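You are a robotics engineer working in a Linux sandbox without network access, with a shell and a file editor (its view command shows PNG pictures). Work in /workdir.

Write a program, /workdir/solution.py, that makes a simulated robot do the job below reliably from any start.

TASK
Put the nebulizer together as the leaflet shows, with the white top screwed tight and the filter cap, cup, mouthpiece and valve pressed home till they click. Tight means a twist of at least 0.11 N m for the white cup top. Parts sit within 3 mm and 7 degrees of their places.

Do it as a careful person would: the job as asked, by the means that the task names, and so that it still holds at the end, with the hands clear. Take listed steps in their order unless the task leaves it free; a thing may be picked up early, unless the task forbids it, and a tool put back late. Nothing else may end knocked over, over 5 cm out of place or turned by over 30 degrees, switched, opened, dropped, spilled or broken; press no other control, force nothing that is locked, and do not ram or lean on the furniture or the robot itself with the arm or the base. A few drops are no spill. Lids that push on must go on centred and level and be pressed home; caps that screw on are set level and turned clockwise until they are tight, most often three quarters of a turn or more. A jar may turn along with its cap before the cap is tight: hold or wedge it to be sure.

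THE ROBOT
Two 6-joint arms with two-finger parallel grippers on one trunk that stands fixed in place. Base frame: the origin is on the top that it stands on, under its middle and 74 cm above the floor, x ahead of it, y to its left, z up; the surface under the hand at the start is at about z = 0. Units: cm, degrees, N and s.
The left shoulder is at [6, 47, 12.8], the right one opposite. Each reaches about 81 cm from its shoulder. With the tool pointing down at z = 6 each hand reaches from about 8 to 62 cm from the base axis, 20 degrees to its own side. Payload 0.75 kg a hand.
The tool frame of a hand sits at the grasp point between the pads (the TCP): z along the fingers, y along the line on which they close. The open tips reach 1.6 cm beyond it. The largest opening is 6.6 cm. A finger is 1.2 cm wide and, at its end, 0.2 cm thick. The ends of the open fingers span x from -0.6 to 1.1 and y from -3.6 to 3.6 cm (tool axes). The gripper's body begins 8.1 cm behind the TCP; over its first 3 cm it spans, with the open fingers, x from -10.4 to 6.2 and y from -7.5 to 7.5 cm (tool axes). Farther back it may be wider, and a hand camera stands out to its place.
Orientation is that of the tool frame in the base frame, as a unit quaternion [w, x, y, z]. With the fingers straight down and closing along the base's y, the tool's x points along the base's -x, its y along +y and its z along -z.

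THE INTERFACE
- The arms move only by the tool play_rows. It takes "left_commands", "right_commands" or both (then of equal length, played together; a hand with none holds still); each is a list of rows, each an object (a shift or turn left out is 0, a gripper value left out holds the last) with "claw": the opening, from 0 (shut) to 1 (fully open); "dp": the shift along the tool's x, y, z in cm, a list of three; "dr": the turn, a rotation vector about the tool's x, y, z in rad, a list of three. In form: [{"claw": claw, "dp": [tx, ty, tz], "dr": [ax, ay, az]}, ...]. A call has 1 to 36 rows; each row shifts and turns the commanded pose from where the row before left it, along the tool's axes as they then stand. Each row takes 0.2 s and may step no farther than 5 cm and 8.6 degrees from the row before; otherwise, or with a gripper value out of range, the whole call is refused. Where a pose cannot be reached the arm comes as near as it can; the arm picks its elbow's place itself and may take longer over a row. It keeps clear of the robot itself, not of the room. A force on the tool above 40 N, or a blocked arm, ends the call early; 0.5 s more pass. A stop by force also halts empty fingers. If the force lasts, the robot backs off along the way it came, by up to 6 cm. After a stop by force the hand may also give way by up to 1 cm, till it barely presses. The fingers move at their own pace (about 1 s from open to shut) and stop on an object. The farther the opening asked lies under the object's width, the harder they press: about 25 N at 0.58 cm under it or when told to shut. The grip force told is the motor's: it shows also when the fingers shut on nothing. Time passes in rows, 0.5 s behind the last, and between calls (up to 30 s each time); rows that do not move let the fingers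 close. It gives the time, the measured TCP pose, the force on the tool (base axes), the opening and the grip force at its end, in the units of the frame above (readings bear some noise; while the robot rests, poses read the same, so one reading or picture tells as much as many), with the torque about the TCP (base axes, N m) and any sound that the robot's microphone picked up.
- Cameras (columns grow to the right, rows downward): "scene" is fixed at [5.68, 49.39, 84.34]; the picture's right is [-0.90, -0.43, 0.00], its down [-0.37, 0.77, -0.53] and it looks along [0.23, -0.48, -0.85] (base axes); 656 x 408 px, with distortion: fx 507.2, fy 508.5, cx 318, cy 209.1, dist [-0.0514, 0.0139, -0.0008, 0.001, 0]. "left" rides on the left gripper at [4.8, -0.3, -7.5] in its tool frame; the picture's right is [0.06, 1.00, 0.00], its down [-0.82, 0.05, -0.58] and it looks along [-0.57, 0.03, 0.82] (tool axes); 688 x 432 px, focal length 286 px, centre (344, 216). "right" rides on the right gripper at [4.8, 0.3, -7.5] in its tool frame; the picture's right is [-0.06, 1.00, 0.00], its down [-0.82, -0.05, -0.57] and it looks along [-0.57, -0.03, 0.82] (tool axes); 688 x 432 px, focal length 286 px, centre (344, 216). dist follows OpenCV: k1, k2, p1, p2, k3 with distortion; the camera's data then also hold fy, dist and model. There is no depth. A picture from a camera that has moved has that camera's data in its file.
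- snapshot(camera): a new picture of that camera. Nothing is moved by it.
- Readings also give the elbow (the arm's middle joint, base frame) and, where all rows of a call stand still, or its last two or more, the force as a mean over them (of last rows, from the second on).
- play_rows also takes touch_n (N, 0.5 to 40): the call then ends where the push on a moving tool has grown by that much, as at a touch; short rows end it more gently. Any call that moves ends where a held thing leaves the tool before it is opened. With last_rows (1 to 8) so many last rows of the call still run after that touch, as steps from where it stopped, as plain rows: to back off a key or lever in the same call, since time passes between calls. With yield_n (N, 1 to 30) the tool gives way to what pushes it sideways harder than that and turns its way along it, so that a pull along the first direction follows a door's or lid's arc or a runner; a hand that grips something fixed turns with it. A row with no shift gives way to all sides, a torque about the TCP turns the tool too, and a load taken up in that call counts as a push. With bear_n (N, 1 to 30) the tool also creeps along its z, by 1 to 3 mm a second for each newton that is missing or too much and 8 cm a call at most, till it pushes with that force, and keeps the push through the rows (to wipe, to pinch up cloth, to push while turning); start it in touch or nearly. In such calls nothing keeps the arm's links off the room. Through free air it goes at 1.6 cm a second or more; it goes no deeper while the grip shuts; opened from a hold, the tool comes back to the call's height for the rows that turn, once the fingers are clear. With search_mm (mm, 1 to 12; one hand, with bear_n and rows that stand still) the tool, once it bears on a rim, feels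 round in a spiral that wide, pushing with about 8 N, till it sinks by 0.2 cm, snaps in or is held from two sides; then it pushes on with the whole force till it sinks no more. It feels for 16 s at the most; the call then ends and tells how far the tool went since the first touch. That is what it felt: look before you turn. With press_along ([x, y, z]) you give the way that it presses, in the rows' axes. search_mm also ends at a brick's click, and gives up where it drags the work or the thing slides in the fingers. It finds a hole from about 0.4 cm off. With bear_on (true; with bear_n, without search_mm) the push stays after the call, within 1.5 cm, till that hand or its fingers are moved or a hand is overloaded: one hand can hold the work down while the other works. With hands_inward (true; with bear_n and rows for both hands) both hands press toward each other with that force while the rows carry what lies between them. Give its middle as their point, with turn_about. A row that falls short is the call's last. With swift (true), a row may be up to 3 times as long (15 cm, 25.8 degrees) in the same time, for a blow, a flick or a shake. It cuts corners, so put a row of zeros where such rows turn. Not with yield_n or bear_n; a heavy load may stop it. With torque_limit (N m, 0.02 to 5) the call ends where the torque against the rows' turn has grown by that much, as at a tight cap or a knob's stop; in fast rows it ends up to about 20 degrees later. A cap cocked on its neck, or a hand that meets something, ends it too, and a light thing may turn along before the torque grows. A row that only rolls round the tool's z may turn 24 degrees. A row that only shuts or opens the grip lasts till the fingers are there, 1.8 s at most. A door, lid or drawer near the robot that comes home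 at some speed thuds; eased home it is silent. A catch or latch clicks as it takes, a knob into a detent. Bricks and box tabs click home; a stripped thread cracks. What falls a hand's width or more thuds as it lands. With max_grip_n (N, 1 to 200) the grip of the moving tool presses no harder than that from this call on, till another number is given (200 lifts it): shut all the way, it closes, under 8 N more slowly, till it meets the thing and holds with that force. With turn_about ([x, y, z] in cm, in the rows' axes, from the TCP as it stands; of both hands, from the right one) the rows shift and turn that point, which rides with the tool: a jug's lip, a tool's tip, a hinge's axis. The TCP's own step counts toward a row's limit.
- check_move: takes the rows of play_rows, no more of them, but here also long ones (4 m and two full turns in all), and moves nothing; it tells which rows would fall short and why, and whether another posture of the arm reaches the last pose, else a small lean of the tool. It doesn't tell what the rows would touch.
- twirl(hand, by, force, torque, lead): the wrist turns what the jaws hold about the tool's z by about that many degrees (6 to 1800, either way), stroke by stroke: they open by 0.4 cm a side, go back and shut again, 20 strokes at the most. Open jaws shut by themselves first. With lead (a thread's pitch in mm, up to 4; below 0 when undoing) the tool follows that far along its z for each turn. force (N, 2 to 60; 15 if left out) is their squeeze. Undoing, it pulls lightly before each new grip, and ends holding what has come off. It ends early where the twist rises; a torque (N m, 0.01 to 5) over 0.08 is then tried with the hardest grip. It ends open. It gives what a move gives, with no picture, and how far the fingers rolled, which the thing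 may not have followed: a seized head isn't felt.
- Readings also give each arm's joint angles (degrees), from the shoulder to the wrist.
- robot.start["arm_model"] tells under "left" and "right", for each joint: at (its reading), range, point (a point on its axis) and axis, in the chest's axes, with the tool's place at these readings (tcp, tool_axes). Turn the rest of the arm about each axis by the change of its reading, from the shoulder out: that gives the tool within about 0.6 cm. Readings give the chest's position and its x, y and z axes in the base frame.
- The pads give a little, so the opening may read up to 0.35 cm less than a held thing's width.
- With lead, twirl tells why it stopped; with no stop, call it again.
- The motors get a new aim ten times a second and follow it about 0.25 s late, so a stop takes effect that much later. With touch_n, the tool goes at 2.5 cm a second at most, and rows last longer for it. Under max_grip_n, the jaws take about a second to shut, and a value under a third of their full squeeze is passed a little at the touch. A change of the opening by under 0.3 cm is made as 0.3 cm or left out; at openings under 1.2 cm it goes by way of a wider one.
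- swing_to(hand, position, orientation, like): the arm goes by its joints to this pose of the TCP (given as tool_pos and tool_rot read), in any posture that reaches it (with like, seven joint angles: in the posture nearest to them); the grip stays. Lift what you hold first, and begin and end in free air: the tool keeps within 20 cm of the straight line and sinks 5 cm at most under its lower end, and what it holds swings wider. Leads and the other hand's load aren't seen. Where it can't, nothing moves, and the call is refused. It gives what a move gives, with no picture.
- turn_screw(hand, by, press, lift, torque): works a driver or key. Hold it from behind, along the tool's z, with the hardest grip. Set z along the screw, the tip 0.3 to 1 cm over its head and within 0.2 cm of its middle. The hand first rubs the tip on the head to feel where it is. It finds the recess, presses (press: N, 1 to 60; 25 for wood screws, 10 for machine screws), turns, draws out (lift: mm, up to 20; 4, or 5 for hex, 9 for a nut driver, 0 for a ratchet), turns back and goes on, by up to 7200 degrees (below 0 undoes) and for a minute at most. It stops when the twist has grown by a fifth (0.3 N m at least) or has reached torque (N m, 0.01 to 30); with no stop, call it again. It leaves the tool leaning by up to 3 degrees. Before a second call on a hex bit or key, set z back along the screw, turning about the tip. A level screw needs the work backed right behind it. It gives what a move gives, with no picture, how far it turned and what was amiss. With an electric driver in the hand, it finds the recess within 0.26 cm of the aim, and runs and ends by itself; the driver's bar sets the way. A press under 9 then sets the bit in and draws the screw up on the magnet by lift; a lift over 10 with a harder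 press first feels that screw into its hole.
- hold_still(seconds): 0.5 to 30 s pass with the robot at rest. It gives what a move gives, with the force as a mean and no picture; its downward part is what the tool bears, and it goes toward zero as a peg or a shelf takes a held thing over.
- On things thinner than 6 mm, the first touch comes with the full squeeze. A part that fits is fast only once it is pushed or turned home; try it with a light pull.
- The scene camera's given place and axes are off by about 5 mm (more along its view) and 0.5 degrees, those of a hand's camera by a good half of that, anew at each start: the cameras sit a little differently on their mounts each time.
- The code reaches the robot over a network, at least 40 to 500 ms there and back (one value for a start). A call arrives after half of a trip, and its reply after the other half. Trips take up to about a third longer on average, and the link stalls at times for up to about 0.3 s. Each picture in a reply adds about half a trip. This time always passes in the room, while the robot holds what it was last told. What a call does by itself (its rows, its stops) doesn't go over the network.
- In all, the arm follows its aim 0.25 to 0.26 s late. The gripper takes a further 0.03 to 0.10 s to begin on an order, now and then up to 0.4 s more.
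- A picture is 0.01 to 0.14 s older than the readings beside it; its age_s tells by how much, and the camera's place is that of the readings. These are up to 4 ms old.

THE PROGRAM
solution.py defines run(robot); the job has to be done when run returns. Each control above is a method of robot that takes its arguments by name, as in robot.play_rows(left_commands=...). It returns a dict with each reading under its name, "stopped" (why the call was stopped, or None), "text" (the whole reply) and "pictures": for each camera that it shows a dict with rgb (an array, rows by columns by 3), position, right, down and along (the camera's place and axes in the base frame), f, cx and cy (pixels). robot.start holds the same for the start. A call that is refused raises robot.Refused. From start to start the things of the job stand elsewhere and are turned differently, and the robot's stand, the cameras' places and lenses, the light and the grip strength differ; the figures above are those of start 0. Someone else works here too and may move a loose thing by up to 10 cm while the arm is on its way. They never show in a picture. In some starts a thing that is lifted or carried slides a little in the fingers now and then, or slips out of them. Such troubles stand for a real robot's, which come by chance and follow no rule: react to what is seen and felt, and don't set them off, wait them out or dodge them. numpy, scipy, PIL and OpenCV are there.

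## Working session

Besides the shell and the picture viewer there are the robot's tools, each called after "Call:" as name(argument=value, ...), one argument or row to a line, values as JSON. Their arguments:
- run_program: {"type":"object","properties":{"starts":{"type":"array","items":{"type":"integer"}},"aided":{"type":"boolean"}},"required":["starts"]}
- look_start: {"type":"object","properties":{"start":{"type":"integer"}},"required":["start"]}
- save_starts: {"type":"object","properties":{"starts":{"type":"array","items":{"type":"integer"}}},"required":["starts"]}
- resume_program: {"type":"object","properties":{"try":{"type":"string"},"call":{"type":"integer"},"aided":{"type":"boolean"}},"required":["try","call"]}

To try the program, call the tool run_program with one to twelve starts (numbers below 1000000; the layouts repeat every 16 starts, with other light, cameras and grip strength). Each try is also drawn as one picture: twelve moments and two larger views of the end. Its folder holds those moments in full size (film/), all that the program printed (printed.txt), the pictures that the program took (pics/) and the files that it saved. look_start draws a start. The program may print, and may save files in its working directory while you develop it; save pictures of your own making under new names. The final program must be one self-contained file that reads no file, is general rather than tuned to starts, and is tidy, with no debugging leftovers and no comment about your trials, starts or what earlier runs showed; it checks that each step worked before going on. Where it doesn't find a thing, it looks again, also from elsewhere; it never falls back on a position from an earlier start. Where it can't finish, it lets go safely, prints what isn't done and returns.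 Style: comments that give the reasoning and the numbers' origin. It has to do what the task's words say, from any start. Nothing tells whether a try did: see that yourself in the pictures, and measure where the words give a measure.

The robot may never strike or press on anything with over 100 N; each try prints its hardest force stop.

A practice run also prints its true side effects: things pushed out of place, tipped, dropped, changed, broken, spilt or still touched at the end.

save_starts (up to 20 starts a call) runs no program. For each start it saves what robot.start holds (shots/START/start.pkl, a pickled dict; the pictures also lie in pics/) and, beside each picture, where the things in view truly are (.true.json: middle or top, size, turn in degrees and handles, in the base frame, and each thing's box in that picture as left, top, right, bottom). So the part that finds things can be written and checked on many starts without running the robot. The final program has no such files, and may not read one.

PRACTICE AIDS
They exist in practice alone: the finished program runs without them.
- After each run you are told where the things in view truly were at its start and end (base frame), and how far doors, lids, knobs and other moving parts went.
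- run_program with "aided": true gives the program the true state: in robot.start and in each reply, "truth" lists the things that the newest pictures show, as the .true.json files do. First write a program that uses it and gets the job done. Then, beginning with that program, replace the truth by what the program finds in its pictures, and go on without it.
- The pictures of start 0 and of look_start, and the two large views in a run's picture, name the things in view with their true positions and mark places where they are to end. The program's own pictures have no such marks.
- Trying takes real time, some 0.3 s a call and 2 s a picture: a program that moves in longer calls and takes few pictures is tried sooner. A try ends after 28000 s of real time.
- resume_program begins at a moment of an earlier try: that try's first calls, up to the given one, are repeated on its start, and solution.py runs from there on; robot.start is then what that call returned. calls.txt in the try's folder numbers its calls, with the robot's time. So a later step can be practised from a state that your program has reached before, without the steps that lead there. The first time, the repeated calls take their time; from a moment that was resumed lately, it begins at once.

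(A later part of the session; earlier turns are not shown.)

```bash
cd /workdir; sed -n 75,172p src/20_shape.py; sed -n 1,107p src/30_models.py; sed -n 152,172p src/30_models.py
```

```text
    def flanks(self, low, high, radius, look, at=(0, 0)):
        """The two outlines of an upright cylinder."""
        count = int(np.ceil((high - low) / 0.25))
        heights = np.tile(low + (np.arange(count) + 0.5) / count * (high - low), 2)

        def seen_from(eye):
            offset = eye[:2] - at
            distance = np.hypot(*offset)
            spread = np.arccos(radius / max(distance, radius))
            angles = np.arctan2(offset[1], offset[0]) + np.repeat([spread, -spread], count)
            normals = np.c_[np.cos(angles), np.sin(angles), np.zeros(2 * count)]
            points = normals * radius + (*at, 0) + np.outer(heights, UP)
            broad = distance > radius + 0.1 * abs(eye[2] - high)
            return points, np.tile(UP, (2 * count, 1)), normals, np.full(2 * count, broad)
        self.edges.append((seen_from, look))

    def shoulder(self, z, core, rounding, look, spacing):
        """The outline of a rounded upper edge whose middle line lies at z."""
        middles, outward = loop(0, core, spacing)
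        tangents = np.cross(UP, outward)

        def seen_from(eye):
            level, height = np.sum((eye - middles) * outward, 1), eye[2] - z
            angle = np.arctan2(height, level) - np.arccos(
                np.minimum(rounding / np.hypot(level, height), 1))
            normals = outward * np.cos(angle)[:, None] + np.outer(np.sin(angle), UP)
            return middles + z * UP + rounding * normals, tangents, normals, angle > 0.05
        self.edges.append((seen_from, look))

    def stub(self, root, end, look, count):
        """The outline of a convex stub between two rings of points."""
        middle, tangents = end.mean(0), unit(np.roll(end, -1, 0) - np.roll(end, 1, 0))
        outward = unit(end - middle)
        walls = np.cross(np.roll(end, -1, 0) - end, end - root)
        walls *= np.sign(walls[0] @ outward[0])
        face = unit(np.cross(outward[0], tangents[0]))
        face *= np.sign(face @ (end[0] - root[0]))
        shares = np.tile((np.arange(count) + 0.5) / count, 2)[:, None]

        def seen_from(eye):
            facing = np.sum((eye - end) * walls, 1) > 0
            change = facing.astype(int) - np.roll(facing, 1)
            at = np.repeat([change.argmax(), change.argmin()], count)
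            return (np.r_[end, root[at] + shares * (end - root)[at]],
                    np.r_[tangents, unit(end - root)[at]], np.r_[outward + face, outward[at]],
                    np.r_[facing != ((eye - middle) @ face > 0), change[at] != 0])
        self.edges.append((seen_from, look))

    def prism(self, ring, low, high, look):
        """The outline of an upright prism, from whichever side it is seen."""
        for end in (low, high):
            self.stub(ring + (low + high) / 2 * UP, ring + end * UP, look,
                      int((high - low) / 0.32) + 1)

    def tube(self, low, high, inner, outer, at=(0, 0)):
        self.tubes.append((low, high, inner, outer, np.array(at, float)))

    def box(self, low, high):
        self.boxes.append((np.array(low, float), np.array(high, float)))

    def outline(self, eye):
        """Points, tangents, outward normals, whether each counts, and its look."""
        pieces = [(*piece, np.tile(look, (len(piece[0]), 1)))
                  for piece, look in ((seen_from(eye), look) for seen_from, look in self.edges)]
        return [np.concatenate(column) for column in zip(*pieces)]

    def hides(self, eye, points, grow):
        """Which points lie behind the solids, these being grown by `grow`."""
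        rays = eye - points + 1e-9
        hidden = np.zeros(len(points), bool)
        for low, high in self.boxes:
            ends = np.stack([(low - grow - points) / rays, (high + grow - points) / rays])
            hidden |= np.maximum(ends.min(0).max(1), 0) < np.minimum(ends.max(0).min(1), 1)
        for low, high, inner, outer, at in self.tubes:
            ends = (np.array([[low - grow], [high + grow]]) - points[:, 2]) / rays[:, 2]
            enter, leave = np.maximum(ends.min(0), 0), np.minimum(ends.max(0), 1)
            flat, way = points[:, :2] - at, rays[:, :2]
            closest = np.clip(-np.sum(flat * way, 1) / np.sum(way * way, 1), enter, leave)
            radii = np.linalg.norm(flat + way * np.stack([closest, enter, leave])[..., None], axis=2)
            hidden |= (enter < leave) & (radii[0] < outer + grow) & (radii.max(0) > inner - grow)
        return hidden

    def hull(self):
        """Points on the solids' edges."""
        rings = [loop(outer, (0, 0), 0.3)[0] + (*at, z)
                 for low, high, _, outer, at in self.tubes for z in (low, high)]
        return np.concatenate(rings + [lattice(*zip(low, high)) for low, high in self.boxes])

    def distance(self, points):
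        """How far the nearest of the points is from the solids."""
        gaps = [np.maximum(low - points, points - high) for low, high in self.boxes]
        for low, high, inner, outer, at in self.tubes:
            polar = np.c_[np.linalg.norm(points[:, :2] - at, axis=1), points[:, 2]]
            gaps.append(np.maximum((inner, low) - polar, polar - (outer, high)))
        return min((np.linalg.norm(np.maximum(gap, 0), axis=1).min() for gap in gaps), default=99.0)


# All sizes below were measured by laying these models on close pictures of the things.

# The finger on the tool's +y side, with its pad at y = 0: its outline as the hand's
# camera sees it, from the root of the pad over the tip to the back of the knuckle.
FINGER_OUTLINE = np.array([
    (-3.85, 1.01, -9.0), (-0.18, 0.03, 1.6), (0.79, 0.03, 1.6), (0.79, 0.16, 1.6),
    (1.57, 1.7, -2.0), (1.75, 2.0, -3.2), (1.75, 9.0, -3.2), (1.75, 9.0, -9.0)])
DECK = 7.81        # the compressor's top
TRAY_FLOOR = 0.38


def fingers_shape(width):
    shape = Shape()
    for side in (1, -1):
        root, far, near, outer, back = (FINGER_OUTLINE[:5] + (0, width / 2, 0)) * (1, side, 1)
        shape.line(far, (far + root) / 2, (0, -side, 0), DARK)
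        shape.line(far, near, UP, DARK, spacing=0.08)
        shape.line(outer, back, (1, 0, 0), DARK)
    return shape


def compressor_shape():
    shape = Shape()
    # The white housing on its blue base.
    shape.shoulder(DECK - 1.06, (7.42, 5.42), 1.06, BRIGHT, 0.29)
    shape.rim(0.65, 0.5, BLUE, "crease", core=(7.97, 5.98), spacing=0.47)
    shape.box((-7.42, -5.42, 0), (7.42, 5.42, DECK))
    shape.box((-8.38, -6.38, 0.75), (8.38, 6.38, DECK - 1.06))
    # The cup's square socket, bevelled inside, with the air outlet in its middle.
    x, outer, inner, top = 3.5, 1.845, 1.45, 9.08
    square = partial(shape.rim, radius=0, at=(x, 0), spacing=0.17)
    square(top, look=DARK, side="far", core=(outer, outer))
    square(top, look=BRIGHT, side="crease", core=(outer, outer))
    square(DECK, look=DARK, side="near", core=(outer, outer))
    square(top - 0.2, look=DARK, side="far", core=(inner, inner), hole=True)
    square(DECK, look=DARK, side="near", core=(inner, inner), hole=True)
    shape.rim(DECK, 0.37, DARK, at=(x, 0), spacing=0.1)
    for side in (-1, 1):
        for face, height in ((inner, top - 0.2), (inner + 0.15, top)):
            low, high = sorted((side * face, side * outer))
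            shape.box((x + low, -outer, DECK), (x + high, outer, height))
            shape.box((x - outer, low, DECK), (x + outer, high, height))
    # The filter's round socket, bevelled too.
    at, outer, inner, top = (-4.5, 0), 1.29, 0.96, 8.68
    shape.rim(top, outer, DARK, "far", at)
    shape.rim(top, outer, BRIGHT, "crease", at)
    shape.rim(DECK, outer, DARK, "near", at)
    shape.rim(top - 0.2, inner, DARK, "far", at, hole=True)
    shape.rim(DECK, inner, DARK, "near", at, hole=True)
    shape.tube(DECK, top - 0.2, inner, outer, at)
    shape.tube(DECK, top, inner + 0.12, outer, at)
    # The upright strokes of the word FILTER.
    for stroke in (-6.3, -5.61, -5.23, -4.44, -3.9, -3.2):
        for side in (-1, 1):
            edge = stroke + 0.075 * side
            shape.line((edge, -3.35, DECK), (edge, -2.65, DECK), (side, 0, 0), DARK)
    return shape


def tray_shape():
    shape = Shape()
    shape.rim(1.02, 1.25, GRAY, "far", core=(7.235, 7.235), spacing=0.3)
    shape.rim(0.37, 1.25, GRAY, "near", core=(7.19, 7.19), spacing=0.3)
    for low, high in ((-8.4, -8.1), (8.1, 8.4)):
        shape.box((low, -8.1, 0), (high, 8.1, 1.02))
        shape.box((-8.1, low, 0), (8.1, high, 1.02))
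    return shape


def peg_shape():
    shape = Shape()
    shape.tube(0, 1.6, SOLID, 1.05)
    return shape


def leaflet_shape():
    """Its origin lies under its lower edge; the sheet leans back by 30 degrees."""
    shape = Shape()
    shape.line((-21, 0, 0.45), (21, 0, 0.45), -UP, WHITE, 0.6)
    for side in (-1, 1):
        shape.line((side * 21, 0, 0.45), (side * 21, 14.9, 26.4), (side, 0, 0), WHITE, 0.6)
    for z in range(2, 27, 3):
        shape.box((-20.8, 0.575 * z - 1, 0), (20.8, 19.2, z))
    return shape


def filter_shape():
    shape = Shape()
    shape.rim(2.0, 0.905, BRIGHT, "near", spacing=0.1)
    shape.rim(2.0, 0.905, EITHER, "far", spacing=0.1)
    shape.rim(0, 0.905, EITHER, "crease")
    shape.flanks(0, 2.0, 0.905, EITHER)
    shape.tube(0, 2.0, SOLID, 0.905)
    return shape


def squeezed_filter_shape(width, across):
    """Between the fingers the felt is oval, and it lies in the hand's shadow."""
    shape = Shape()
    oval = loop(0.9, (0, 0), 0.1)[0]
    oval -= max(1 - width / 1.8, 0) * np.outer(oval @ across, across)
    shape.stub(oval + UP, oval + 2 * UP, EITHER, 4)
    shape.stub(oval + UP, oval, EITHER, 4)
    shape.tube(0, 2.0, SOLID, 0.6)
    return shape



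def top_shape():
    shape = Shape()
    shape.rim(1.4, 2.5, EITHER)
    shape.rim(0, 2.5, EITHER, "crease")
    shape.rim(3.4, 0.858, BRIGHT, hole=True, spacing=0.1)
    shape.tube(0, 1.4, SOLID, 2.5)
    shape.tube(0, 3.4, 0.858, 1.05)
    return shape


def spout_shape(look=EITHER):
    shape = Shape()
    circle = loop(1, (0, 0), 0.15)[0][:, [0, 2, 1]]
    shape.stub(circle * (0.93, 0, 0.59) + (0, -1.2, 2.92),
               circle * (1.17, 0, 0.69) + (0, -4.22, 2.92), look, 16)
    shape.box((-0.85, -4.0, 2.72), (0.85, -1.2, 3.12))
    shape.box((-0.45, -4.0, 2.42), (0.45, -1.2, 3.42))
    return shape
```

```bash
cd /workdir && wc -l src/*.py && ls dev && cat dev/build.py && cat src/10_geometry.py src/20_shape.py
```

```text
   82 src/10_geometry.py
  172 src/20_shape.py
  219 src/30_models.py
   37 src/35_parts.py
  190 src/40_vision.py
  282 src/50_arm.py
  187 src/60_world.py
  161 src/70_plan.py
  620 src/80_job.py
 1950 total
a2.py
a3.py
a4.py
ba.py
backup
base.py
build.py
c1.py
c2.py
c3.py
cm.py
d1.py
d2.py
d3.py
d4.py
d5.py
e1.py
e2.py
e3.py
e4.py
e5.py
e6.py
e7.py
ed.py
f1.py
f2.py
f3.py
f4.py
f5.py
f6.py
f7.py
f8.py
fin.py
g1.py
g2.py
g3.py
g4.py
g5.py
g6.py
h0.py
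h1.py
h2.py
h3.py
j1.py
k1.py
k2.py
kin.pkl
kn.py
kv1.py
l1.py
lg.sh
lib.py
m1.py
m2.py
models_v0.py
mv.py
names.py
o1.py
p1.py
p2.py
p3.py
poses2.pkl
pushes.py
q1.py
q2.py
r1.py
r2.py
rec.py
s1.py
s2.py
s3.py
s4.py
sc.py
sheet.py
show.py
slides.py
t1.py
tb.sh
tr.py
tw.py
vision_v0.py
x1.py
x2.py
x3.py
x4.py
y1.py
y2.py
"""python3 dev/build.py [main.py ...]  -> solution.py ; with --final strips #DEV lines"""
import sys,glob
final='--final' in sys.argv; extra=[a for a in sys.argv[1:] if not a.startswith('--')]
files=sorted(glob.glob('/workdir/src/[0-9]*.py'))+([] if final else ['/workdir/dev/rec.py'])+extra
s=''.join(open(f).read() for f in files)
if final: s=''.join(l for l in s.splitlines(True) if '#DEV' not in l)
open('/workdir/solution.py','w').write(s.rstrip('\n')+'\n'); compile(s,'solution.py','exec'); print(len(s.splitlines()),'lines')
import copy
from collections import namedtuple
from contextlib import suppress
from functools import partial
from itertools import product

import cv2
import numpy as np
from scipy.spatial.transform import Rotation

UP = np.array([0.0, 0.0, 1.0])


# --------------------------------------------------------------------------
# Geometry. Poses are 4 x 4 matrices; lengths are in cm, angles in degrees.
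# --------------------------------------------------------------------------

def shift(x, y, z):
    pose = np.eye(4)
    pose[:3, 3] = x, y, z
    return pose


def turn(axis, degrees):
    """A turn about "x", "y" or "z"."""
    i, j = {"x": (1, 2), "y": (2, 0), "z": (0, 1)}[axis]
    cos, sin = np.cos(np.radians(degrees)), np.sin(np.radians(degrees))
    pose = np.eye(4)
    pose[i, i], pose[i, j], pose[j, i], pose[j, j] = cos, -sin, sin, cos
    return pose


def inverse(pose):
    result = np.eye(4)
    result[:3, :3] = pose[:3, :3].T
    result[:3, 3] = -pose[:3, :3].T @ pose[:3, 3]
    return result


def carry(pose, points):
    return np.asarray(points, float) @ pose[:3, :3].T + pose[:3, 3]


def nudged(pose, step):
    """The pose shifted by step[:3] and turned about its origin by step[3:]."""
    result = pose.copy()
    result[:3, :3] = Rotation.from_rotvec(step[3:], degrees=True).as_matrix() @ pose[:3, :3]
    result[:3, 3] += step[:3]
    return result


def step_between(first, second):
    """The step for which nudged(first, step) is second."""
    turned = Rotation.from_matrix(second[:3, :3] @ first[:3, :3].T)
    return np.r_[second[:3, 3] - first[:3, 3], turned.as_rotvec(degrees=True)]


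def step_count(step, length, angle):
    """Into how many pieces a step must be cut to keep each under a length and an angle."""
    return int(max(np.linalg.norm(step[:3]) / length, np.linalg.norm(step[3:]) / angle)) + 1


def heading(vector):
    return float(np.degrees(np.arctan2(vector[1], vector[0])))


def tilt_of(pose):
    return float(np.degrees(np.arccos(np.clip(pose[2, 2], -1, 1))))


def wrapped(angle, period=360.0):
    return (angle + period / 2) % period - period / 2


def lattice(xs, ys, zs):
    return np.array([(x, y, z) for x in xs for y in ys for z in zs], float)


def unit(vectors):
    return vectors / (np.linalg.norm(vectors, axis=-1, keepdims=True) + 1e-12)


# --------------------------------------------------------------------------
# Models of the things: the edges that they show and the solids that hide edges.
# --------------------------------------------------------------------------

# How an edge looks: a channel of View, and whether that channel is higher (1)
# or lower (-1) inside the edge than outside it; 0 allows either.
BRIGHT, DARK, EITHER = (0, 1), (0, -1), (0, 0)
BLUE, ORANGE, GREEN, GRAY = (1, 1), (1, -1), (2, 1), (3, 1)
WHITE, PALE = (4, 1), (4, 0)
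SOLID = -1   # the inner radius of a tube that has no bore


def loop(radius, core, spacing):
    """Points and outward normals round a rectangle of half sizes `core`,
    grown by `radius`: a circle if the core is 0, a rectangle if the radius is."""
    points, normals = [], []
    for quarter in range(4):
        out, along = turn("z", 90 * quarter)[:3, :2].T
        depth, length = core if quarter % 2 == 0 else core[::-1]
        count = int(2 * length / spacing)
        for share in (np.arange(count) + 0.5) / max(count, 1):
            points.append(out * (depth + radius) + along * length * (2 * share - 1))
            normals.append(out)
        count = int(np.ceil(1.5 * radius / spacing))
        for angle in (np.arange(count) + 0.5) / max(count, 1) * np.pi / 2:
            normal = out * np.cos(angle) + along * np.sin(angle)
            points.append(out * depth + along * length + normal * radius)
            normals.append(normal)
    return np.array(points), np.array(normals)


class Shape:
    """A thing in its own frame: origin in the middle of its foot, z up."""

    def __init__(self):
        self.edges, self.tubes, self.boxes = [], [], []

    def joined(self, other, offset=(0, 0, 0)):
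        """One shape of this and another, which stands at `offset`."""
        offset = np.array(offset, float)

        def moved(seen_from, eye):
            points, *rest = seen_from(eye - offset)
            return points + offset, *rest
        shape = Shape()
        shape.edges = self.edges + [(partial(moved, edge), look) for edge, look in other.edges]
        shape.tubes = self.tubes + [(low + offset[2], high + offset[2], inner, outer, at + offset[:2])
                                    for low, high, inner, outer, at in other.tubes]
        shape.boxes = self.boxes + [(low + offset, high + offset) for low, high in other.boxes]
        return shape

    def rim(self, z, radius, look, side="all", at=(0, 0), core=(0, 0), hole=False,
            spacing=0.16):
        """A level edge. It may count only where its wall faces the eye ("near")
        or faces away ("far"). A "crease" is a near edge whose wall is seen
        broadly enough to be told from the wall's other edge."""
        points, normals = loop(radius, core, spacing)
        points = points + (*at, z)
        normals = -normals if hole else normals
        tangents = np.cross(UP, normals)
        low, high = {"all": (-2, 2), "near": (0, 2), "far": (-2, 0), "crease": (0.17, 2)}[side]

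        def seen_from(eye):
            facing = np.sum(unit(eye - points) * normals, 1)
            return points, tangents, normals, (facing > low) & (facing <= high)
        self.edges.append((seen_from, look))

    def line(self, first, last, outward, look, spacing=0.16):
        first, last = np.array(first, float), np.array(last, float)
        count = int(np.ceil(np.linalg.norm(last - first) / spacing))
        points = first + np.outer((np.arange(count) + 0.5) / count, last - first)
        fixed = (points, np.tile(unit(last - first), (count, 1)),
                 np.tile(np.array(outward, float), (count, 1)), np.ones(count, bool))
        self.edges.append((lambda eye: fixed, look))

    def flanks(self, low, high, radius, look, at=(0, 0)):
        """The two outlines of an upright cylinder."""
        count = int(np.ceil((high - low) / 0.25))
        heights = np.tile(low + (np.arange(count) + 0.5) / count * (high - low), 2)

        def seen_from(eye):
            offset = eye[:2] - at
            distance = np.hypot(*offset)
            spread = np.arccos(radius / max(distance, radius))
            angles = np.arctan2(offset[1], offset[0]) + np.repeat([spread, -spread], count)
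            normals = np.c_[np.cos(angles), np.sin(angles), np.zeros(2 * count)]
            points = normals * radius + (*at, 0) + np.outer(heights, UP)
            broad = distance > radius + 0.1 * abs(eye[2] - high)
            return points, np.tile(UP, (2 * count, 1)), normals, np.full(2 * count, broad)
        self.edges.append((seen_from, look))

    def shoulder(self, z, core, rounding, look, spacing):
        """The outline of a rounded upper edge whose middle line lies at z."""
        middles, outward = loop(0, core, spacing)
        tangents = np.cross(UP, outward)

        def seen_from(eye):
            level, height = np.sum((eye - middles) * outward, 1), eye[2] - z
            angle = np.arctan2(height, level) - np.arccos(
                np.minimum(rounding / np.hypot(level, height), 1))
            normals = outward * np.cos(angle)[:, None] + np.outer(np.sin(angle), UP)
            return middles + z * UP + rounding * normals, tangents, normals, angle > 0.05
        self.edges.append((seen_from, look))

    def stub(self, root, end, look, count):
        """The outline of a convex stub between two rings of points."""
        middle, tangents = end.mean(0), unit(np.roll(end, -1, 0) - np.roll(end, 1, 0))
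        outward = unit(end - middle)
        walls = np.cross(np.roll(end, -1, 0) - end, end - root)
        walls *= np.sign(walls[0] @ outward[0])
        face = unit(np.cross(outward[0], tangents[0]))
        face *= np.sign(face @ (end[0] - root[0]))
        shares = np.tile((np.arange(count) + 0.5) / count, 2)[:, None]

        def seen_from(eye):
            facing = np.sum((eye - end) * walls, 1) > 0
            change = facing.astype(int) - np.roll(facing, 1)
            at = np.repeat([change.argmax(), change.argmin()], count)
            return (np.r_[end, root[at] + shares * (end - root)[at]],
                    np.r_[tangents, unit(end - root)[at]], np.r_[outward + face, outward[at]],
                    np.r_[facing != ((eye - middle) @ face > 0), change[at] != 0])
        self.edges.append((seen_from, look))

    def prism(self, ring, low, high, look):
        """The outline of an upright prism, from whichever side it is seen."""
        for end in (low, high):
            self.stub(ring + (low + high) / 2 * UP, ring + end * UP, look,
                      int((high - low) / 0.32) + 1)

    def tube(self, low, high, inner, outer, at=(0, 0)):
        self.tubes.append((low, high, inner, outer, np.array(at, float)))

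    def box(self, low, high):
        self.boxes.append((np.array(low, float), np.array(high, float)))

    def outline(self, eye):
        """Points, tangents, outward normals, whether each counts, and its look."""
        pieces = [(*piece, np.tile(look, (len(piece[0]), 1)))
                  for piece, look in ((seen_from(eye), look) for seen_from, look in self.edges)]
        return [np.concatenate(column) for column in zip(*pieces)]

    def hides(self, eye, points, grow):
        """Which points lie behind the solids, these being grown by `grow`."""
        rays = eye - points + 1e-9
        hidden = np.zeros(len(points), bool)
        for low, high in self.boxes:
            ends = np.stack([(low - grow - points) / rays, (high + grow - points) / rays])
            hidden |= np.maximum(ends.min(0).max(1), 0) < np.minimum(ends.max(0).min(1), 1)
        for low, high, inner, outer, at in self.tubes:
            ends = (np.array([[low - grow], [high + grow]]) - points[:, 2]) / rays[:, 2]
            enter, leave = np.maximum(ends.min(0), 0), np.minimum(ends.max(0), 1)
            flat, way = points[:, :2] - at, rays[:, :2]
            closest = np.clip(-np.sum(flat * way, 1) / np.sum(way * way, 1), enter, leave)
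            radii = np.linalg.norm(flat + way * np.stack([closest, enter, leave])[..., None], axis=2)
            hidden |= (enter < leave) & (radii[0] < outer + grow) & (radii.max(0) > inner - grow)
        return hidden

    def hull(self):
        """Points on the solids' edges."""
        rings = [loop(outer, (0, 0), 0.3)[0] + (*at, z)
                 for low, high, _, outer, at in self.tubes for z in (low, high)]
        return np.concatenate(rings + [lattice(*zip(low, high)) for low, high in self.boxes])

    def distance(self, points):
        """How far the nearest of the points is from the solids."""
        gaps = [np.maximum(low - points, points - high) for low, high in self.boxes]
        for low, high, inner, outer, at in self.tubes:
            polar = np.c_[np.linalg.norm(points[:, :2] - at, axis=1), points[:, 2]]
            gaps.append(np.maximum((inner, low) - polar, polar - (outer, high)))
        return min((np.linalg.norm(np.maximum(gap, 0), axis=1).min() for gap in gaps), default=99.0)
```

```bash
cd /workdir && cat src/30_models.py src/35_parts.py
```

```text
# All sizes below were measured by laying these models on close pictures of the things.

# The finger on the tool's +y side, with its pad at y = 0: its outline as the hand's
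# camera sees it, from the root of the pad over the tip to the back of the knuckle.
FINGER_OUTLINE = np.array([
    (-3.85, 1.01, -9.0), (-0.18, 0.03, 1.6), (0.79, 0.03, 1.6), (0.79, 0.16, 1.6),
    (1.57, 1.7, -2.0), (1.75, 2.0, -3.2), (1.75, 9.0, -3.2), (1.75, 9.0, -9.0)])
DECK = 7.81        # the compressor's top
TRAY_FLOOR = 0.38


def fingers_shape(width):
    shape = Shape()
    for side in (1, -1):
        root, far, near, outer, back = (FINGER_OUTLINE[:5] + (0, width / 2, 0)) * (1, side, 1)
        shape.line(far, (far + root) / 2, (0, -side, 0), DARK)
        shape.line(far, near, UP, DARK, spacing=0.08)
        shape.line(outer, back, (1, 0, 0), DARK)
    return shape


def compressor_shape():
    shape = Shape()
    # The white housing on its blue base.
    shape.shoulder(DECK - 1.06, (7.42, 5.42), 1.06, BRIGHT, 0.29)
    shape.rim(0.65, 0.5, BLUE, "crease", core=(7.97, 5.98), spacing=0.47)
    shape.box((-7.42, -5.42, 0), (7.42, 5.42, DECK))
    shape.box((-8.38, -6.38, 0.75), (8.38, 6.38, DECK - 1.06))
    # The cup's square socket, bevelled inside, with the air outlet in its middle.
    x, outer, inner, top = 3.5, 1.845, 1.45, 9.08
    square = partial(shape.rim, radius=0, at=(x, 0), spacing=0.17)
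    square(top, look=DARK, side="far", core=(outer, outer))
    square(top, look=BRIGHT, side="crease", core=(outer, outer))
    square(DECK, look=DARK, side="near", core=(outer, outer))
    square(top - 0.2, look=DARK, side="far", core=(inner, inner), hole=True)
    square(DECK, look=DARK, side="near", core=(inner, inner), hole=True)
    shape.rim(DECK, 0.37, DARK, at=(x, 0), spacing=0.1)
    for side in (-1, 1):
        for face, height in ((inner, top - 0.2), (inner + 0.15, top)):
            low, high = sorted((side * face, side * outer))
            shape.box((x + low, -outer, DECK), (x + high, outer, height))
            shape.box((x - outer, low, DECK), (x + outer, high, height))
    # The filter's round socket, bevelled too.
    at, outer, inner, top = (-4.5, 0), 1.29, 0.96, 8.68
    shape.rim(top, outer, DARK, "far", at)
    shape.rim(top, outer, BRIGHT, "crease", at)
    shape.rim(DECK, outer, DARK, "near", at)
    shape.rim(top - 0.2, inner, DARK, "far", at, hole=True)
    shape.rim(DECK, inner, DARK, "near", at, hole=True)
    shape.tube(DECK, top - 0.2, inner, outer, at)
    shape.tube(DECK, top, inner + 0.12, outer, at)
    # The upright strokes of the word FILTER.
    for stroke in (-6.3, -5.61, -5.23, -4.44, -3.9, -3.2):
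        for side in (-1, 1):
            edge = stroke + 0.075 * side
            shape.line((edge, -3.35, DECK), (edge, -2.65, DECK), (side, 0, 0), DARK)
    return shape


def tray_shape():
    shape = Shape()
    shape.rim(1.02, 1.25, GRAY, "far", core=(7.235, 7.235), spacing=0.3)
    shape.rim(0.37, 1.25, GRAY, "near", core=(7.19, 7.19), spacing=0.3)
    for low, high in ((-8.4, -8.1), (8.1, 8.4)):
        shape.box((low, -8.1, 0), (high, 8.1, 1.02))
        shape.box((-8.1, low, 0), (8.1, high, 1.02))
    return shape


def peg_shape():
    shape = Shape()
    shape.tube(0, 1.6, SOLID, 1.05)
    return shape


def leaflet_shape():
    """Its origin lies under its lower edge; the sheet leans back by 30 degrees."""
    shape = Shape()
    shape.line((-21, 0, 0.45), (21, 0, 0.45), -UP, WHITE, 0.6)
    for side in (-1, 1):
        shape.line((side * 21, 0, 0.45), (side * 21, 14.9, 26.4), (side, 0, 0), WHITE, 0.6)
    for z in range(2, 27, 3):
        shape.box((-20.8, 0.575 * z - 1, 0), (20.8, 19.2, z))
    return shape


def filter_shape():
    shape = Shape()
    shape.rim(2.0, 0.905, BRIGHT, "near", spacing=0.1)
    shape.rim(2.0, 0.905, EITHER, "far", spacing=0.1)
    shape.rim(0, 0.905, EITHER, "crease")
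    shape.flanks(0, 2.0, 0.905, EITHER)
    shape.tube(0, 2.0, SOLID, 0.905)
    return shape


def squeezed_filter_shape(width, across):
    """Between the fingers the felt is oval, and it lies in the hand's shadow."""
    shape = Shape()
    oval = loop(0.9, (0, 0), 0.1)[0]
    oval -= max(1 - width / 1.8, 0) * np.outer(oval @ across, across)
    shape.stub(oval + UP, oval + 2 * UP, EITHER, 4)
    shape.stub(oval + UP, oval, EITHER, 4)
    shape.tube(0, 2.0, SOLID, 0.6)
    return shape


def cap_shape():
    shape = Shape()
    shape.rim(2.3, 1.645, BLUE, "far")
    shape.rim(2.3, 1.645, EITHER, "crease")
    shape.rim(0.04, 1.645, BLUE, "near")
    shape.flanks(0.04, 2.3, 1.645, BLUE)
    shape.tube(0.04, 2.3, SOLID, 1.645)
    return shape


def cup_shape():
    shape = Shape()
    shape.rim(5.77, 2.08, BRIGHT, "far")
    shape.rim(5.77, 1.89, BRIGHT, hole=True)
    shape.rim(1.94, 2.09, EITHER, "crease")
    shape.flanks(1.94, 4.77, 2.09, EITHER)
    shape.tube(1.94, 5.77, 1.89, 2.09)
    shape.tube(1.94, 2.14, SOLID, 2.09)
    shape.box((-1.28, -1.28, 0), (1.28, 1.28, 1.94))
    return shape


def foot_shape():
    """The bevels of the cup's square foot, which shine through its clear plastic."""
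    shape = Shape()
    shape.rim(0.03, 0, BRIGHT, "near", core=(1.36, 1.36), spacing=0.08)
    for corner in lattice((-1.33, 1.33), (-1.33, 1.33), [0]):
        shape.line(corner, corner + 1.8 * UP, np.cross(UP, corner), BRIGHT, 0.08)
    shape.box((-1.21, -1.21, 0), (1.21, 1.21, 2))
    shape.tube(1.85, 5.8, SOLID, 2.25)
    return shape


def baffle_shape():
    shape = Shape()
    shape.rim(0.05, 1.19, GREEN, "near")
    shape.rim(0.25, 1.19, GREEN, "far")
    shape.rim(4.9, 0.57, GREEN, spacing=0.1)
    shape.flanks(3.0, 4.9, 0.57, GREEN)
    shape.tube(0.05, 0.25, SOLID, 1.19)
    shape.tube(0, 3.0, SOLID, 0.7)
    shape.tube(0, 4.9, SOLID, 0.57)
    return shape


def top_shape():
    shape = Shape()
    shape.rim(1.4, 2.5, EITHER)
    shape.rim(0, 2.5, EITHER, "crease")
    shape.rim(3.4, 0.858, BRIGHT, hole=True, spacing=0.1)
    shape.tube(0, 1.4, SOLID, 2.5)
    shape.tube(0, 3.4, 0.858, 1.05)
    return shape


def spout_shape(look=EITHER):
    shape = Shape()
    circle = loop(1, (0, 0), 0.15)[0][:, [0, 2, 1]]
    shape.stub(circle * (0.93, 0, 0.59) + (0, -1.2, 2.92),
               circle * (1.17, 0, 0.69) + (0, -4.22, 2.92), look, 16)
    shape.box((-0.85, -4.0, 2.72), (0.85, -1.2, 3.12))
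    shape.box((-0.45, -4.0, 2.42), (0.45, -1.2, 3.42))
    return shape


def mouthpiece_shape():
    """Its tube alone; the spout is joined to it."""
    shape = Shape()
    shape.rim(4.5, 1.42, EITHER)
    shape.rim(4.5, 1.215, BRIGHT, hole=True)
    shape.rim(0, 1.42, EITHER, "crease")
    shape.flanks(0, 4.5, 1.42, EITHER)
    shape.tube(0, 4.5, 1.215, 1.42)
    return shape


def valve_shape():
    shape = Shape()
    shape.rim(1.7, 1.494, ORANGE, "far")
    shape.rim(0.72, 1.494, ORANGE, "near")
    shape.flanks(0.72, 1.7, 1.494, ORANGE)
    shape.rim(1.85, 0.82, BLUE)   # a white disc
    shape.tube(0.72, 1.7, SOLID, 1.494)
    return shape


def fallen_shape(name):
    """A part's outline from any side. The edges above are those that light from
    overhead draws on a standing part, and are of no use once it has toppled."""
    look, drums = {   # each drum: its two heights and its radius
        "filter": (PALE, [(0, 2.0, 0.9)]),
        "cap": (BLUE, [(0.04, 2.35, 1.645)]),
        "cup": (PALE, [(1.95, 5.77, 2.12)]),
        "baffle": (GREEN, [(0.03, 0.27, 1.19), (0.27, 3.0, 0.68), (3.0, 4.9, 0.57)]),
        "top": (PALE, [(0, 1.4, 2.5), (1.4, 3.4, 1.1)]),
        "mouthpiece": (PALE, [(0, 4.5, 1.42)]),
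        "valve": (ORANGE, [(0, 0.72, 1.15), (0.72, 1.7, 1.49)]),
    }[name]
    shape = spout_shape(look) if name == "mouthpiece" else Shape()
    for low, high, radius in drums:
        shape.prism(loop(radius, (0, 0), 0.15)[0], low, high, look)
        shape.tube(low, high, SOLID, radius)
    if name == "cup":
        shape.prism(loop(0.2, (1.2, 1.2), 0.15)[0], 0, 1.4, look)
        shape.box((-1.3, -1.3, 0), (1.3, 1.3, 1.95))
    if name == "cap":   # its hollow tells it from one that stands the right way up
        shape.rim(0.04, 1.33, BRIGHT, hole=True, spacing=0.09)
    if name == "valve":
        shape.rim(1.85, 0.82, BLUE)
    return shape


# seat: the part's final place on the compressor.   proud: how far above it the part
# rests before it is pressed or screwed home.   entry: how far it sinks to come to rest.
# period: the turn after which it fits again (0: it is round).
# pinch, width, grip: the height and width at which it is held, and how hard (N).
# enough: the share of its edges that a picture must confirm.
Part = namedtuple("Part", "shape seat proud entry height period pinch width grip enough")

PARTS = {   # in the leaflet's order
    "filter": Part(filter_shape(), (-4.5, 0, 7.8), 0, 0.9, 2.0, 0, 1.3, 1.8, 6, 0.7),
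    "cap": Part(cap_shape(), (-4.5, 0, 7.8), 0.1, 1.9, 2.45, 0, 0.9, 3.3, 25, 0.7),
    "cup": Part(cup_shape(), (3.5, 0, 7.8), 0.1, 1.2, 5.8, 90, 4.0, 4.2, 25, 0.55),
    "baffle": Part(baffle_shape(), (3.5, 0, 9.8), 0, 3.8, 5.0, 0, 3.9, 1.2, 20, 0.6),
    "top": Part(top_shape(), (3.5, 0, 12.5), 0.6, 1.8, 3.4, 0, 0.6, 5.0, 20, 0.7),
    "mouthpiece": Part(mouthpiece_shape().joined(spout_shape()),
                       (3.5, 0, 13.95), 0.45, 1.5, 4.5, 360, 2.8, 2.85, 25, 0.6),
    "valve": Part(valve_shape(), (3.5, 0, 17.75), 0.4, 0.3, 1.85, 0, 0.9, 3.0, 25, 0.7),
}

# The parts that click: the opening at which the fingertips press on them, and how
# deep the tapered tips then stand in an open rim.
CLICKING = {"cap": (1.3, 0), "cup": (2.8, 0.7), "mouthpiece": (2.25, 0), "valve": (1.3, 0)}

# How a dropped part can come to lie: the tilt of its axis, and its turn about that axis.
FALLS = {
    "filter": [(90, 0)],
    "cap": [(90, 0), (180, 0)],
    "cup": [(77, 0), (90, 45), (180, 0)],
    "baffle": [(97, 0)],
    "top": [(90, 0), (125, 0)],
    "mouthpiece": [(90, 85), (90, -85), (35, 0), (155, 0), (180, 0)],
    "valve": [(55, 0), (90, 0), (180, 0)],
}

FURNITURE = {"compressor": compressor_shape(), "leaflet": leaflet_shape(),
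             "left tray": tray_shape(), "right tray": tray_shape()}
```

```bash
cd /workdir && cat src/40_vision.py
```

```text
# --------------------------------------------------------------------------
# Seeing: models are laid on the edges in a picture.
# --------------------------------------------------------------------------

class Body:
    """A shape at a pose."""

    def __init__(self, shape, pose):
        self.shape, self.pose = shape, pose

    def hull(self):
        return carry(self.pose, self.shape.hull())

    def distance(self, points):
        return self.shape.distance(carry(inverse(self.pose), points))

    def resting(self, level):
        """Its pose, raised or lowered till its lowest point is at that level."""
        return shift(0, 0, level - self.hull()[:, 2].min()) @ self.pose


def sample(image, pixels):
    """Bilinear values of an image at an array (n, m, 2) of columns and rows."""
    return cv2.remap(image, pixels.astype(np.float32), None, cv2.INTER_LINEAR,
                     borderMode=cv2.BORDER_CONSTANT)


class View:
    """A hand camera's picture, and the pose that the camera is thought to have."""

    FAINT = 2.5   # grey levels per pixel; the grain stays below this after smoothing
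    BURNT = 247   # grey level from which on the cameras clip
    GLARE = 0.35  # px by which blur and overexposure may move an edge

    def __init__(self, picture, pose):
        self.rgb = picture["rgb"]
        self.focal, self.centre = picture["f"], np.array([picture["cx"], picture["cy"]]) - 0.5
        self.pose = pose
        self.held = []     # what the hand holds in front of the camera
        self.shares = {}   # for each thing in sight, the share of its edges that is confirmed
        red, green, blue = cv2.split(cv2.GaussianBlur(self.rgb.astype(np.float32), (0, 0), 0.8))
        # The fourth channel is a ratio, so that shadows on the table make no edge in it.
        # In the fifth, even the shaded side of white plastic stands out from the wood.
        self.channels = np.dstack([(red + green + blue) / 3, blue - red, green - (red + blue) / 2,
                                   100 * np.log((blue + 8) / (red + 8)), blue])
        self.free = np.zeros(self.rgb.shape[:2], np.float32)
        self.free[3:-3, 3:-3] = 1

    def project(self, points):
        local = carry(inverse(self.pose), points)
        depth = np.maximum(local[..., 2:], 0.1)
        return self.centre + self.focal * local[..., :2] / depth

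    def edges_of(self, body, others=()):
        """The body's edge points that should be in sight: places, pixels, outward
        directions in the picture, pixels moved outward per cm, and looks."""
        eye = self.pose[:3, 3]
        own_eye = carry(inverse(body.pose), eye)
        points, tangents, normals, seen, looks = body.shape.outline(own_eye)
        seen = seen & ~body.shape.hides(own_eye, points, -0.02)
        points = carry(body.pose, points)
        for other in others:
            if other is not body:
                back = inverse(other.pose)
                seen &= ~other.shape.hides(carry(back, eye), carry(back, points), 0.12)
        pixels = self.project(points)
        depth = (points - eye) @ self.pose[:3, 2]
        seen &= (depth > 1) & (sample(self.free, pixels[None])[0] > 0.99)
        self.index = np.flatnonzero(seen)  #DEV
        points, pixels, depth, looks = points[seen], pixels[seen], depth[seen], looks[seen]
        # An edge moves in the picture only as it leaves its plane through the eye.
        plane = np.cross(points - eye, tangents[seen] @ body.pose[:3, :3].T)
        plane *= np.sign(np.sum(plane * (normals[seen] @ body.pose[:3, :3].T), 1))[:, None]
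        outward = plane @ self.pose[:3, :2]
        length = np.linalg.norm(outward, axis=1, keepdims=True) + 1e-9
        return points, pixels, outward / length, plane / length * self.focal / depth[:, None], looks

    def match(self, pixels, outward, looks, reach):
        """How far outward (px) the picture has such an edge, and a weight (0: none)."""
        if not len(pixels):
            return np.zeros(0), np.zeros(0)
        offsets = np.arange(-reach - 1, reach + 1.01, 0.5)
        line = pixels[:, None] + outward[:, None] * offsets[:, None]
        rows = np.arange(len(pixels))
        values = sample(self.channels, line)[rows, :, looks[:, 0]]
        fall = values[:, :-2] - values[:, 2:]
        fall = np.where(looks[:, 1:] == 0, np.abs(fall), fall * looks[:, 1:])
        before, middle, after = fall[:, :-2], fall[:, 1:-1], fall[:, 2:]
        peak = (middle >= before) & (middle > after) & (middle > self.FAINT)
        peak &= sample(self.free, line)[:, 2:-2] > 0.99
        offsets = offsets[2:-2]
        merit = peak * np.sqrt(np.abs(middle)) * np.exp(-0.7 * (offsets / reach) ** 2)
        best = merit.argmax(1)
        before, middle, after = before[rows, best], middle[rows, best], after[rows, best]
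        fine = 0.25 * (after - before) / np.maximum(2 * middle - before - after, 1e-6)
        weight = peak[rows, best] * np.clip(middle / (3 * self.FAINT), 0, 1)
        return np.where(weight > 0, offsets[best] + fine, 0), weight

    def agreement(self, body, others=(), within=1.2):
        """The share of the body's edge points in sight that the picture confirms,
        and their number."""
        _, pixels, outward, _, looks = self.edges_of(body, others)
        distance, weight = self.match(pixels, outward, looks, 2)
        found = (weight > 0) & (np.abs(distance) < within)
        if not found.any():
            return 0.0, 0
        # Where the picture is burnt out, white on white can make no edge.
        burnt = (sample(self.channels, pixels[None])[0, :, 0] > self.BURNT) & np.isin(looks[:, 0], (0, 4))
        return found.sum() / max(np.sum(found | ~burnt | (looks[:, 1] < 0)), len(found) / 2), found.sum()

    def hide_fingers(self, tool, width):
        """Takes the fingers, with a margin, out of what counts as seen."""
        covered = np.zeros(self.free.shape, np.uint8)
        for side in (1, -1):
            corners = (FINGER_OUTLINE + (0, width / 2, 0)) * (1, side, 1)
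            pixels = self.project(carry(tool, corners))
            cv2.fillPoly(covered, [np.round(pixels).astype(np.int32)], 1)
        self.free[cv2.dilate(covered, np.ones((7, 7), np.uint8)) > 0] = 0

    def fit(self, body, doubt, others=()):
        """Moves the body till its edges lie on the picture's.

        `doubt` is the covariance of its present pose, as a step. Each round looks for
        edges within a shrinking reach and takes a robust least-squares step. A seventh
        unknown takes up the glare by which bright areas spread into dark ones.
        Returns the information (inverse covariance) that the edges gave."""
        root = np.diag(np.full(7, self.GLARE))
        root[:6, :6] = np.linalg.cholesky(doubt + 1e-10 * np.eye(6))
        first, moved = body.pose, np.zeros(7)
        reach, last_rounds = None, 2
        while last_rounds:
            points, pixels, outward, gain, looks = self.edges_of(body, others)
            if len(points) < 8:
                return np.zeros((6, 6))
            lever = points - body.pose[:3, 3]
            slopes = np.c_[gain, np.radians(np.cross(lever, gain)), looks[:, 1]]
            rows = slopes @ root
            reach = (min(2.5 * np.median(np.linalg.norm(rows, axis=1)) + 2, 14)
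                     if reach is None else max(0.68 * reach, 2))
            last_rounds -= reach == 2
            distances, weights = self.match(pixels, outward, looks, reach)
            distances = distances - rows[:, 6] * moved[6]
            step = np.zeros(7)
            for scale in np.geomspace(reach, max(reach / 5, 0.45), 6):
                # Neighbours along an edge err alike, so each counts for little.
                trust = 0.4 * weights / (1 + ((distances - rows @ step) / scale) ** 2)
                step = np.linalg.solve((rows.T * trust) @ rows + np.eye(7),
                                       (rows.T * trust) @ distances - moved)
            moved += step
            body.pose = nudged(first, root[:6] @ moved)
        full = (slopes.T * trust) @ slopes
        return full[:6, :6] - np.outer(full[6, :6], full[6, :6]) / (full[6, 6] + self.GLARE ** -2)

    def contrasts(self, body, weights, others=()):
        """For each edge point, a weighted sum of the light just inside, on and just
        outside it, squashed to -1..1 so that no single strong edge prevails."""
        _, pixels, across, _, _ = self.edges_of(body, others)
        if not len(pixels):
            return np.zeros(1)
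        light = sample(self.channels, pixels[:, None] + across[:, None] * [[-1.7], [0], [1.7]])
        return np.tanh(light[..., 0] @ weights / 8)

    def likely_poses(self, shape, stances, middle, half, grid, blur, others=()):
        """The eight poses at which the shape's edges meet the picture's best, out of
        `stances` shifted over a level grid (cm) that reaches `half` round `middle`."""
        soft = cv2.GaussianBlur(self.channels, (0, 0), blur)
        cells = 14   # a tile of so many grid cells is seen from nearly one direction
        tiles = int(np.ceil(2 * half / (cells * grid)))
        ticks = (np.arange(cells) - (cells - 1) / 2) * grid
        offsets = lattice(ticks, ticks, [0])
        ticks = (np.arange(tiles) - (tiles - 1) / 2) * cells * grid
        scored = []
        for tile in lattice(ticks, ticks, [0]) + middle:
            for stance in stances:
                body = Body(shape, shift(*tile) @ stance)
                points, _, outward, _, looks = self.edges_of(body, others)
                if len(points) < 25:
                    continue
                some = np.linspace(0, len(points) - 1, min(len(points), 130)).astype(int)
                pixels = self.project(points[some, None] + offsets)
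                across = outward[some, None] * blur
                fall = sample(soft, pixels - across) - sample(soft, pixels + across)
                fall, sign = fall[np.arange(len(some)), :, looks[some, 0]], looks[some, 1:]
                fall = np.where(sign == 0, np.abs(fall) - self.FAINT, fall * sign)
                score = np.mean(np.tanh(fall / 12) * sample(self.free, pixels), axis=0)
                scored.append((score.max() * len(points) ** 0.5,
                               shift(*offsets[score.argmax()]) @ body.pose))
        return [pose for _, pose in sorted(scored, key=lambda entry: -entry[0])[:8]]
```

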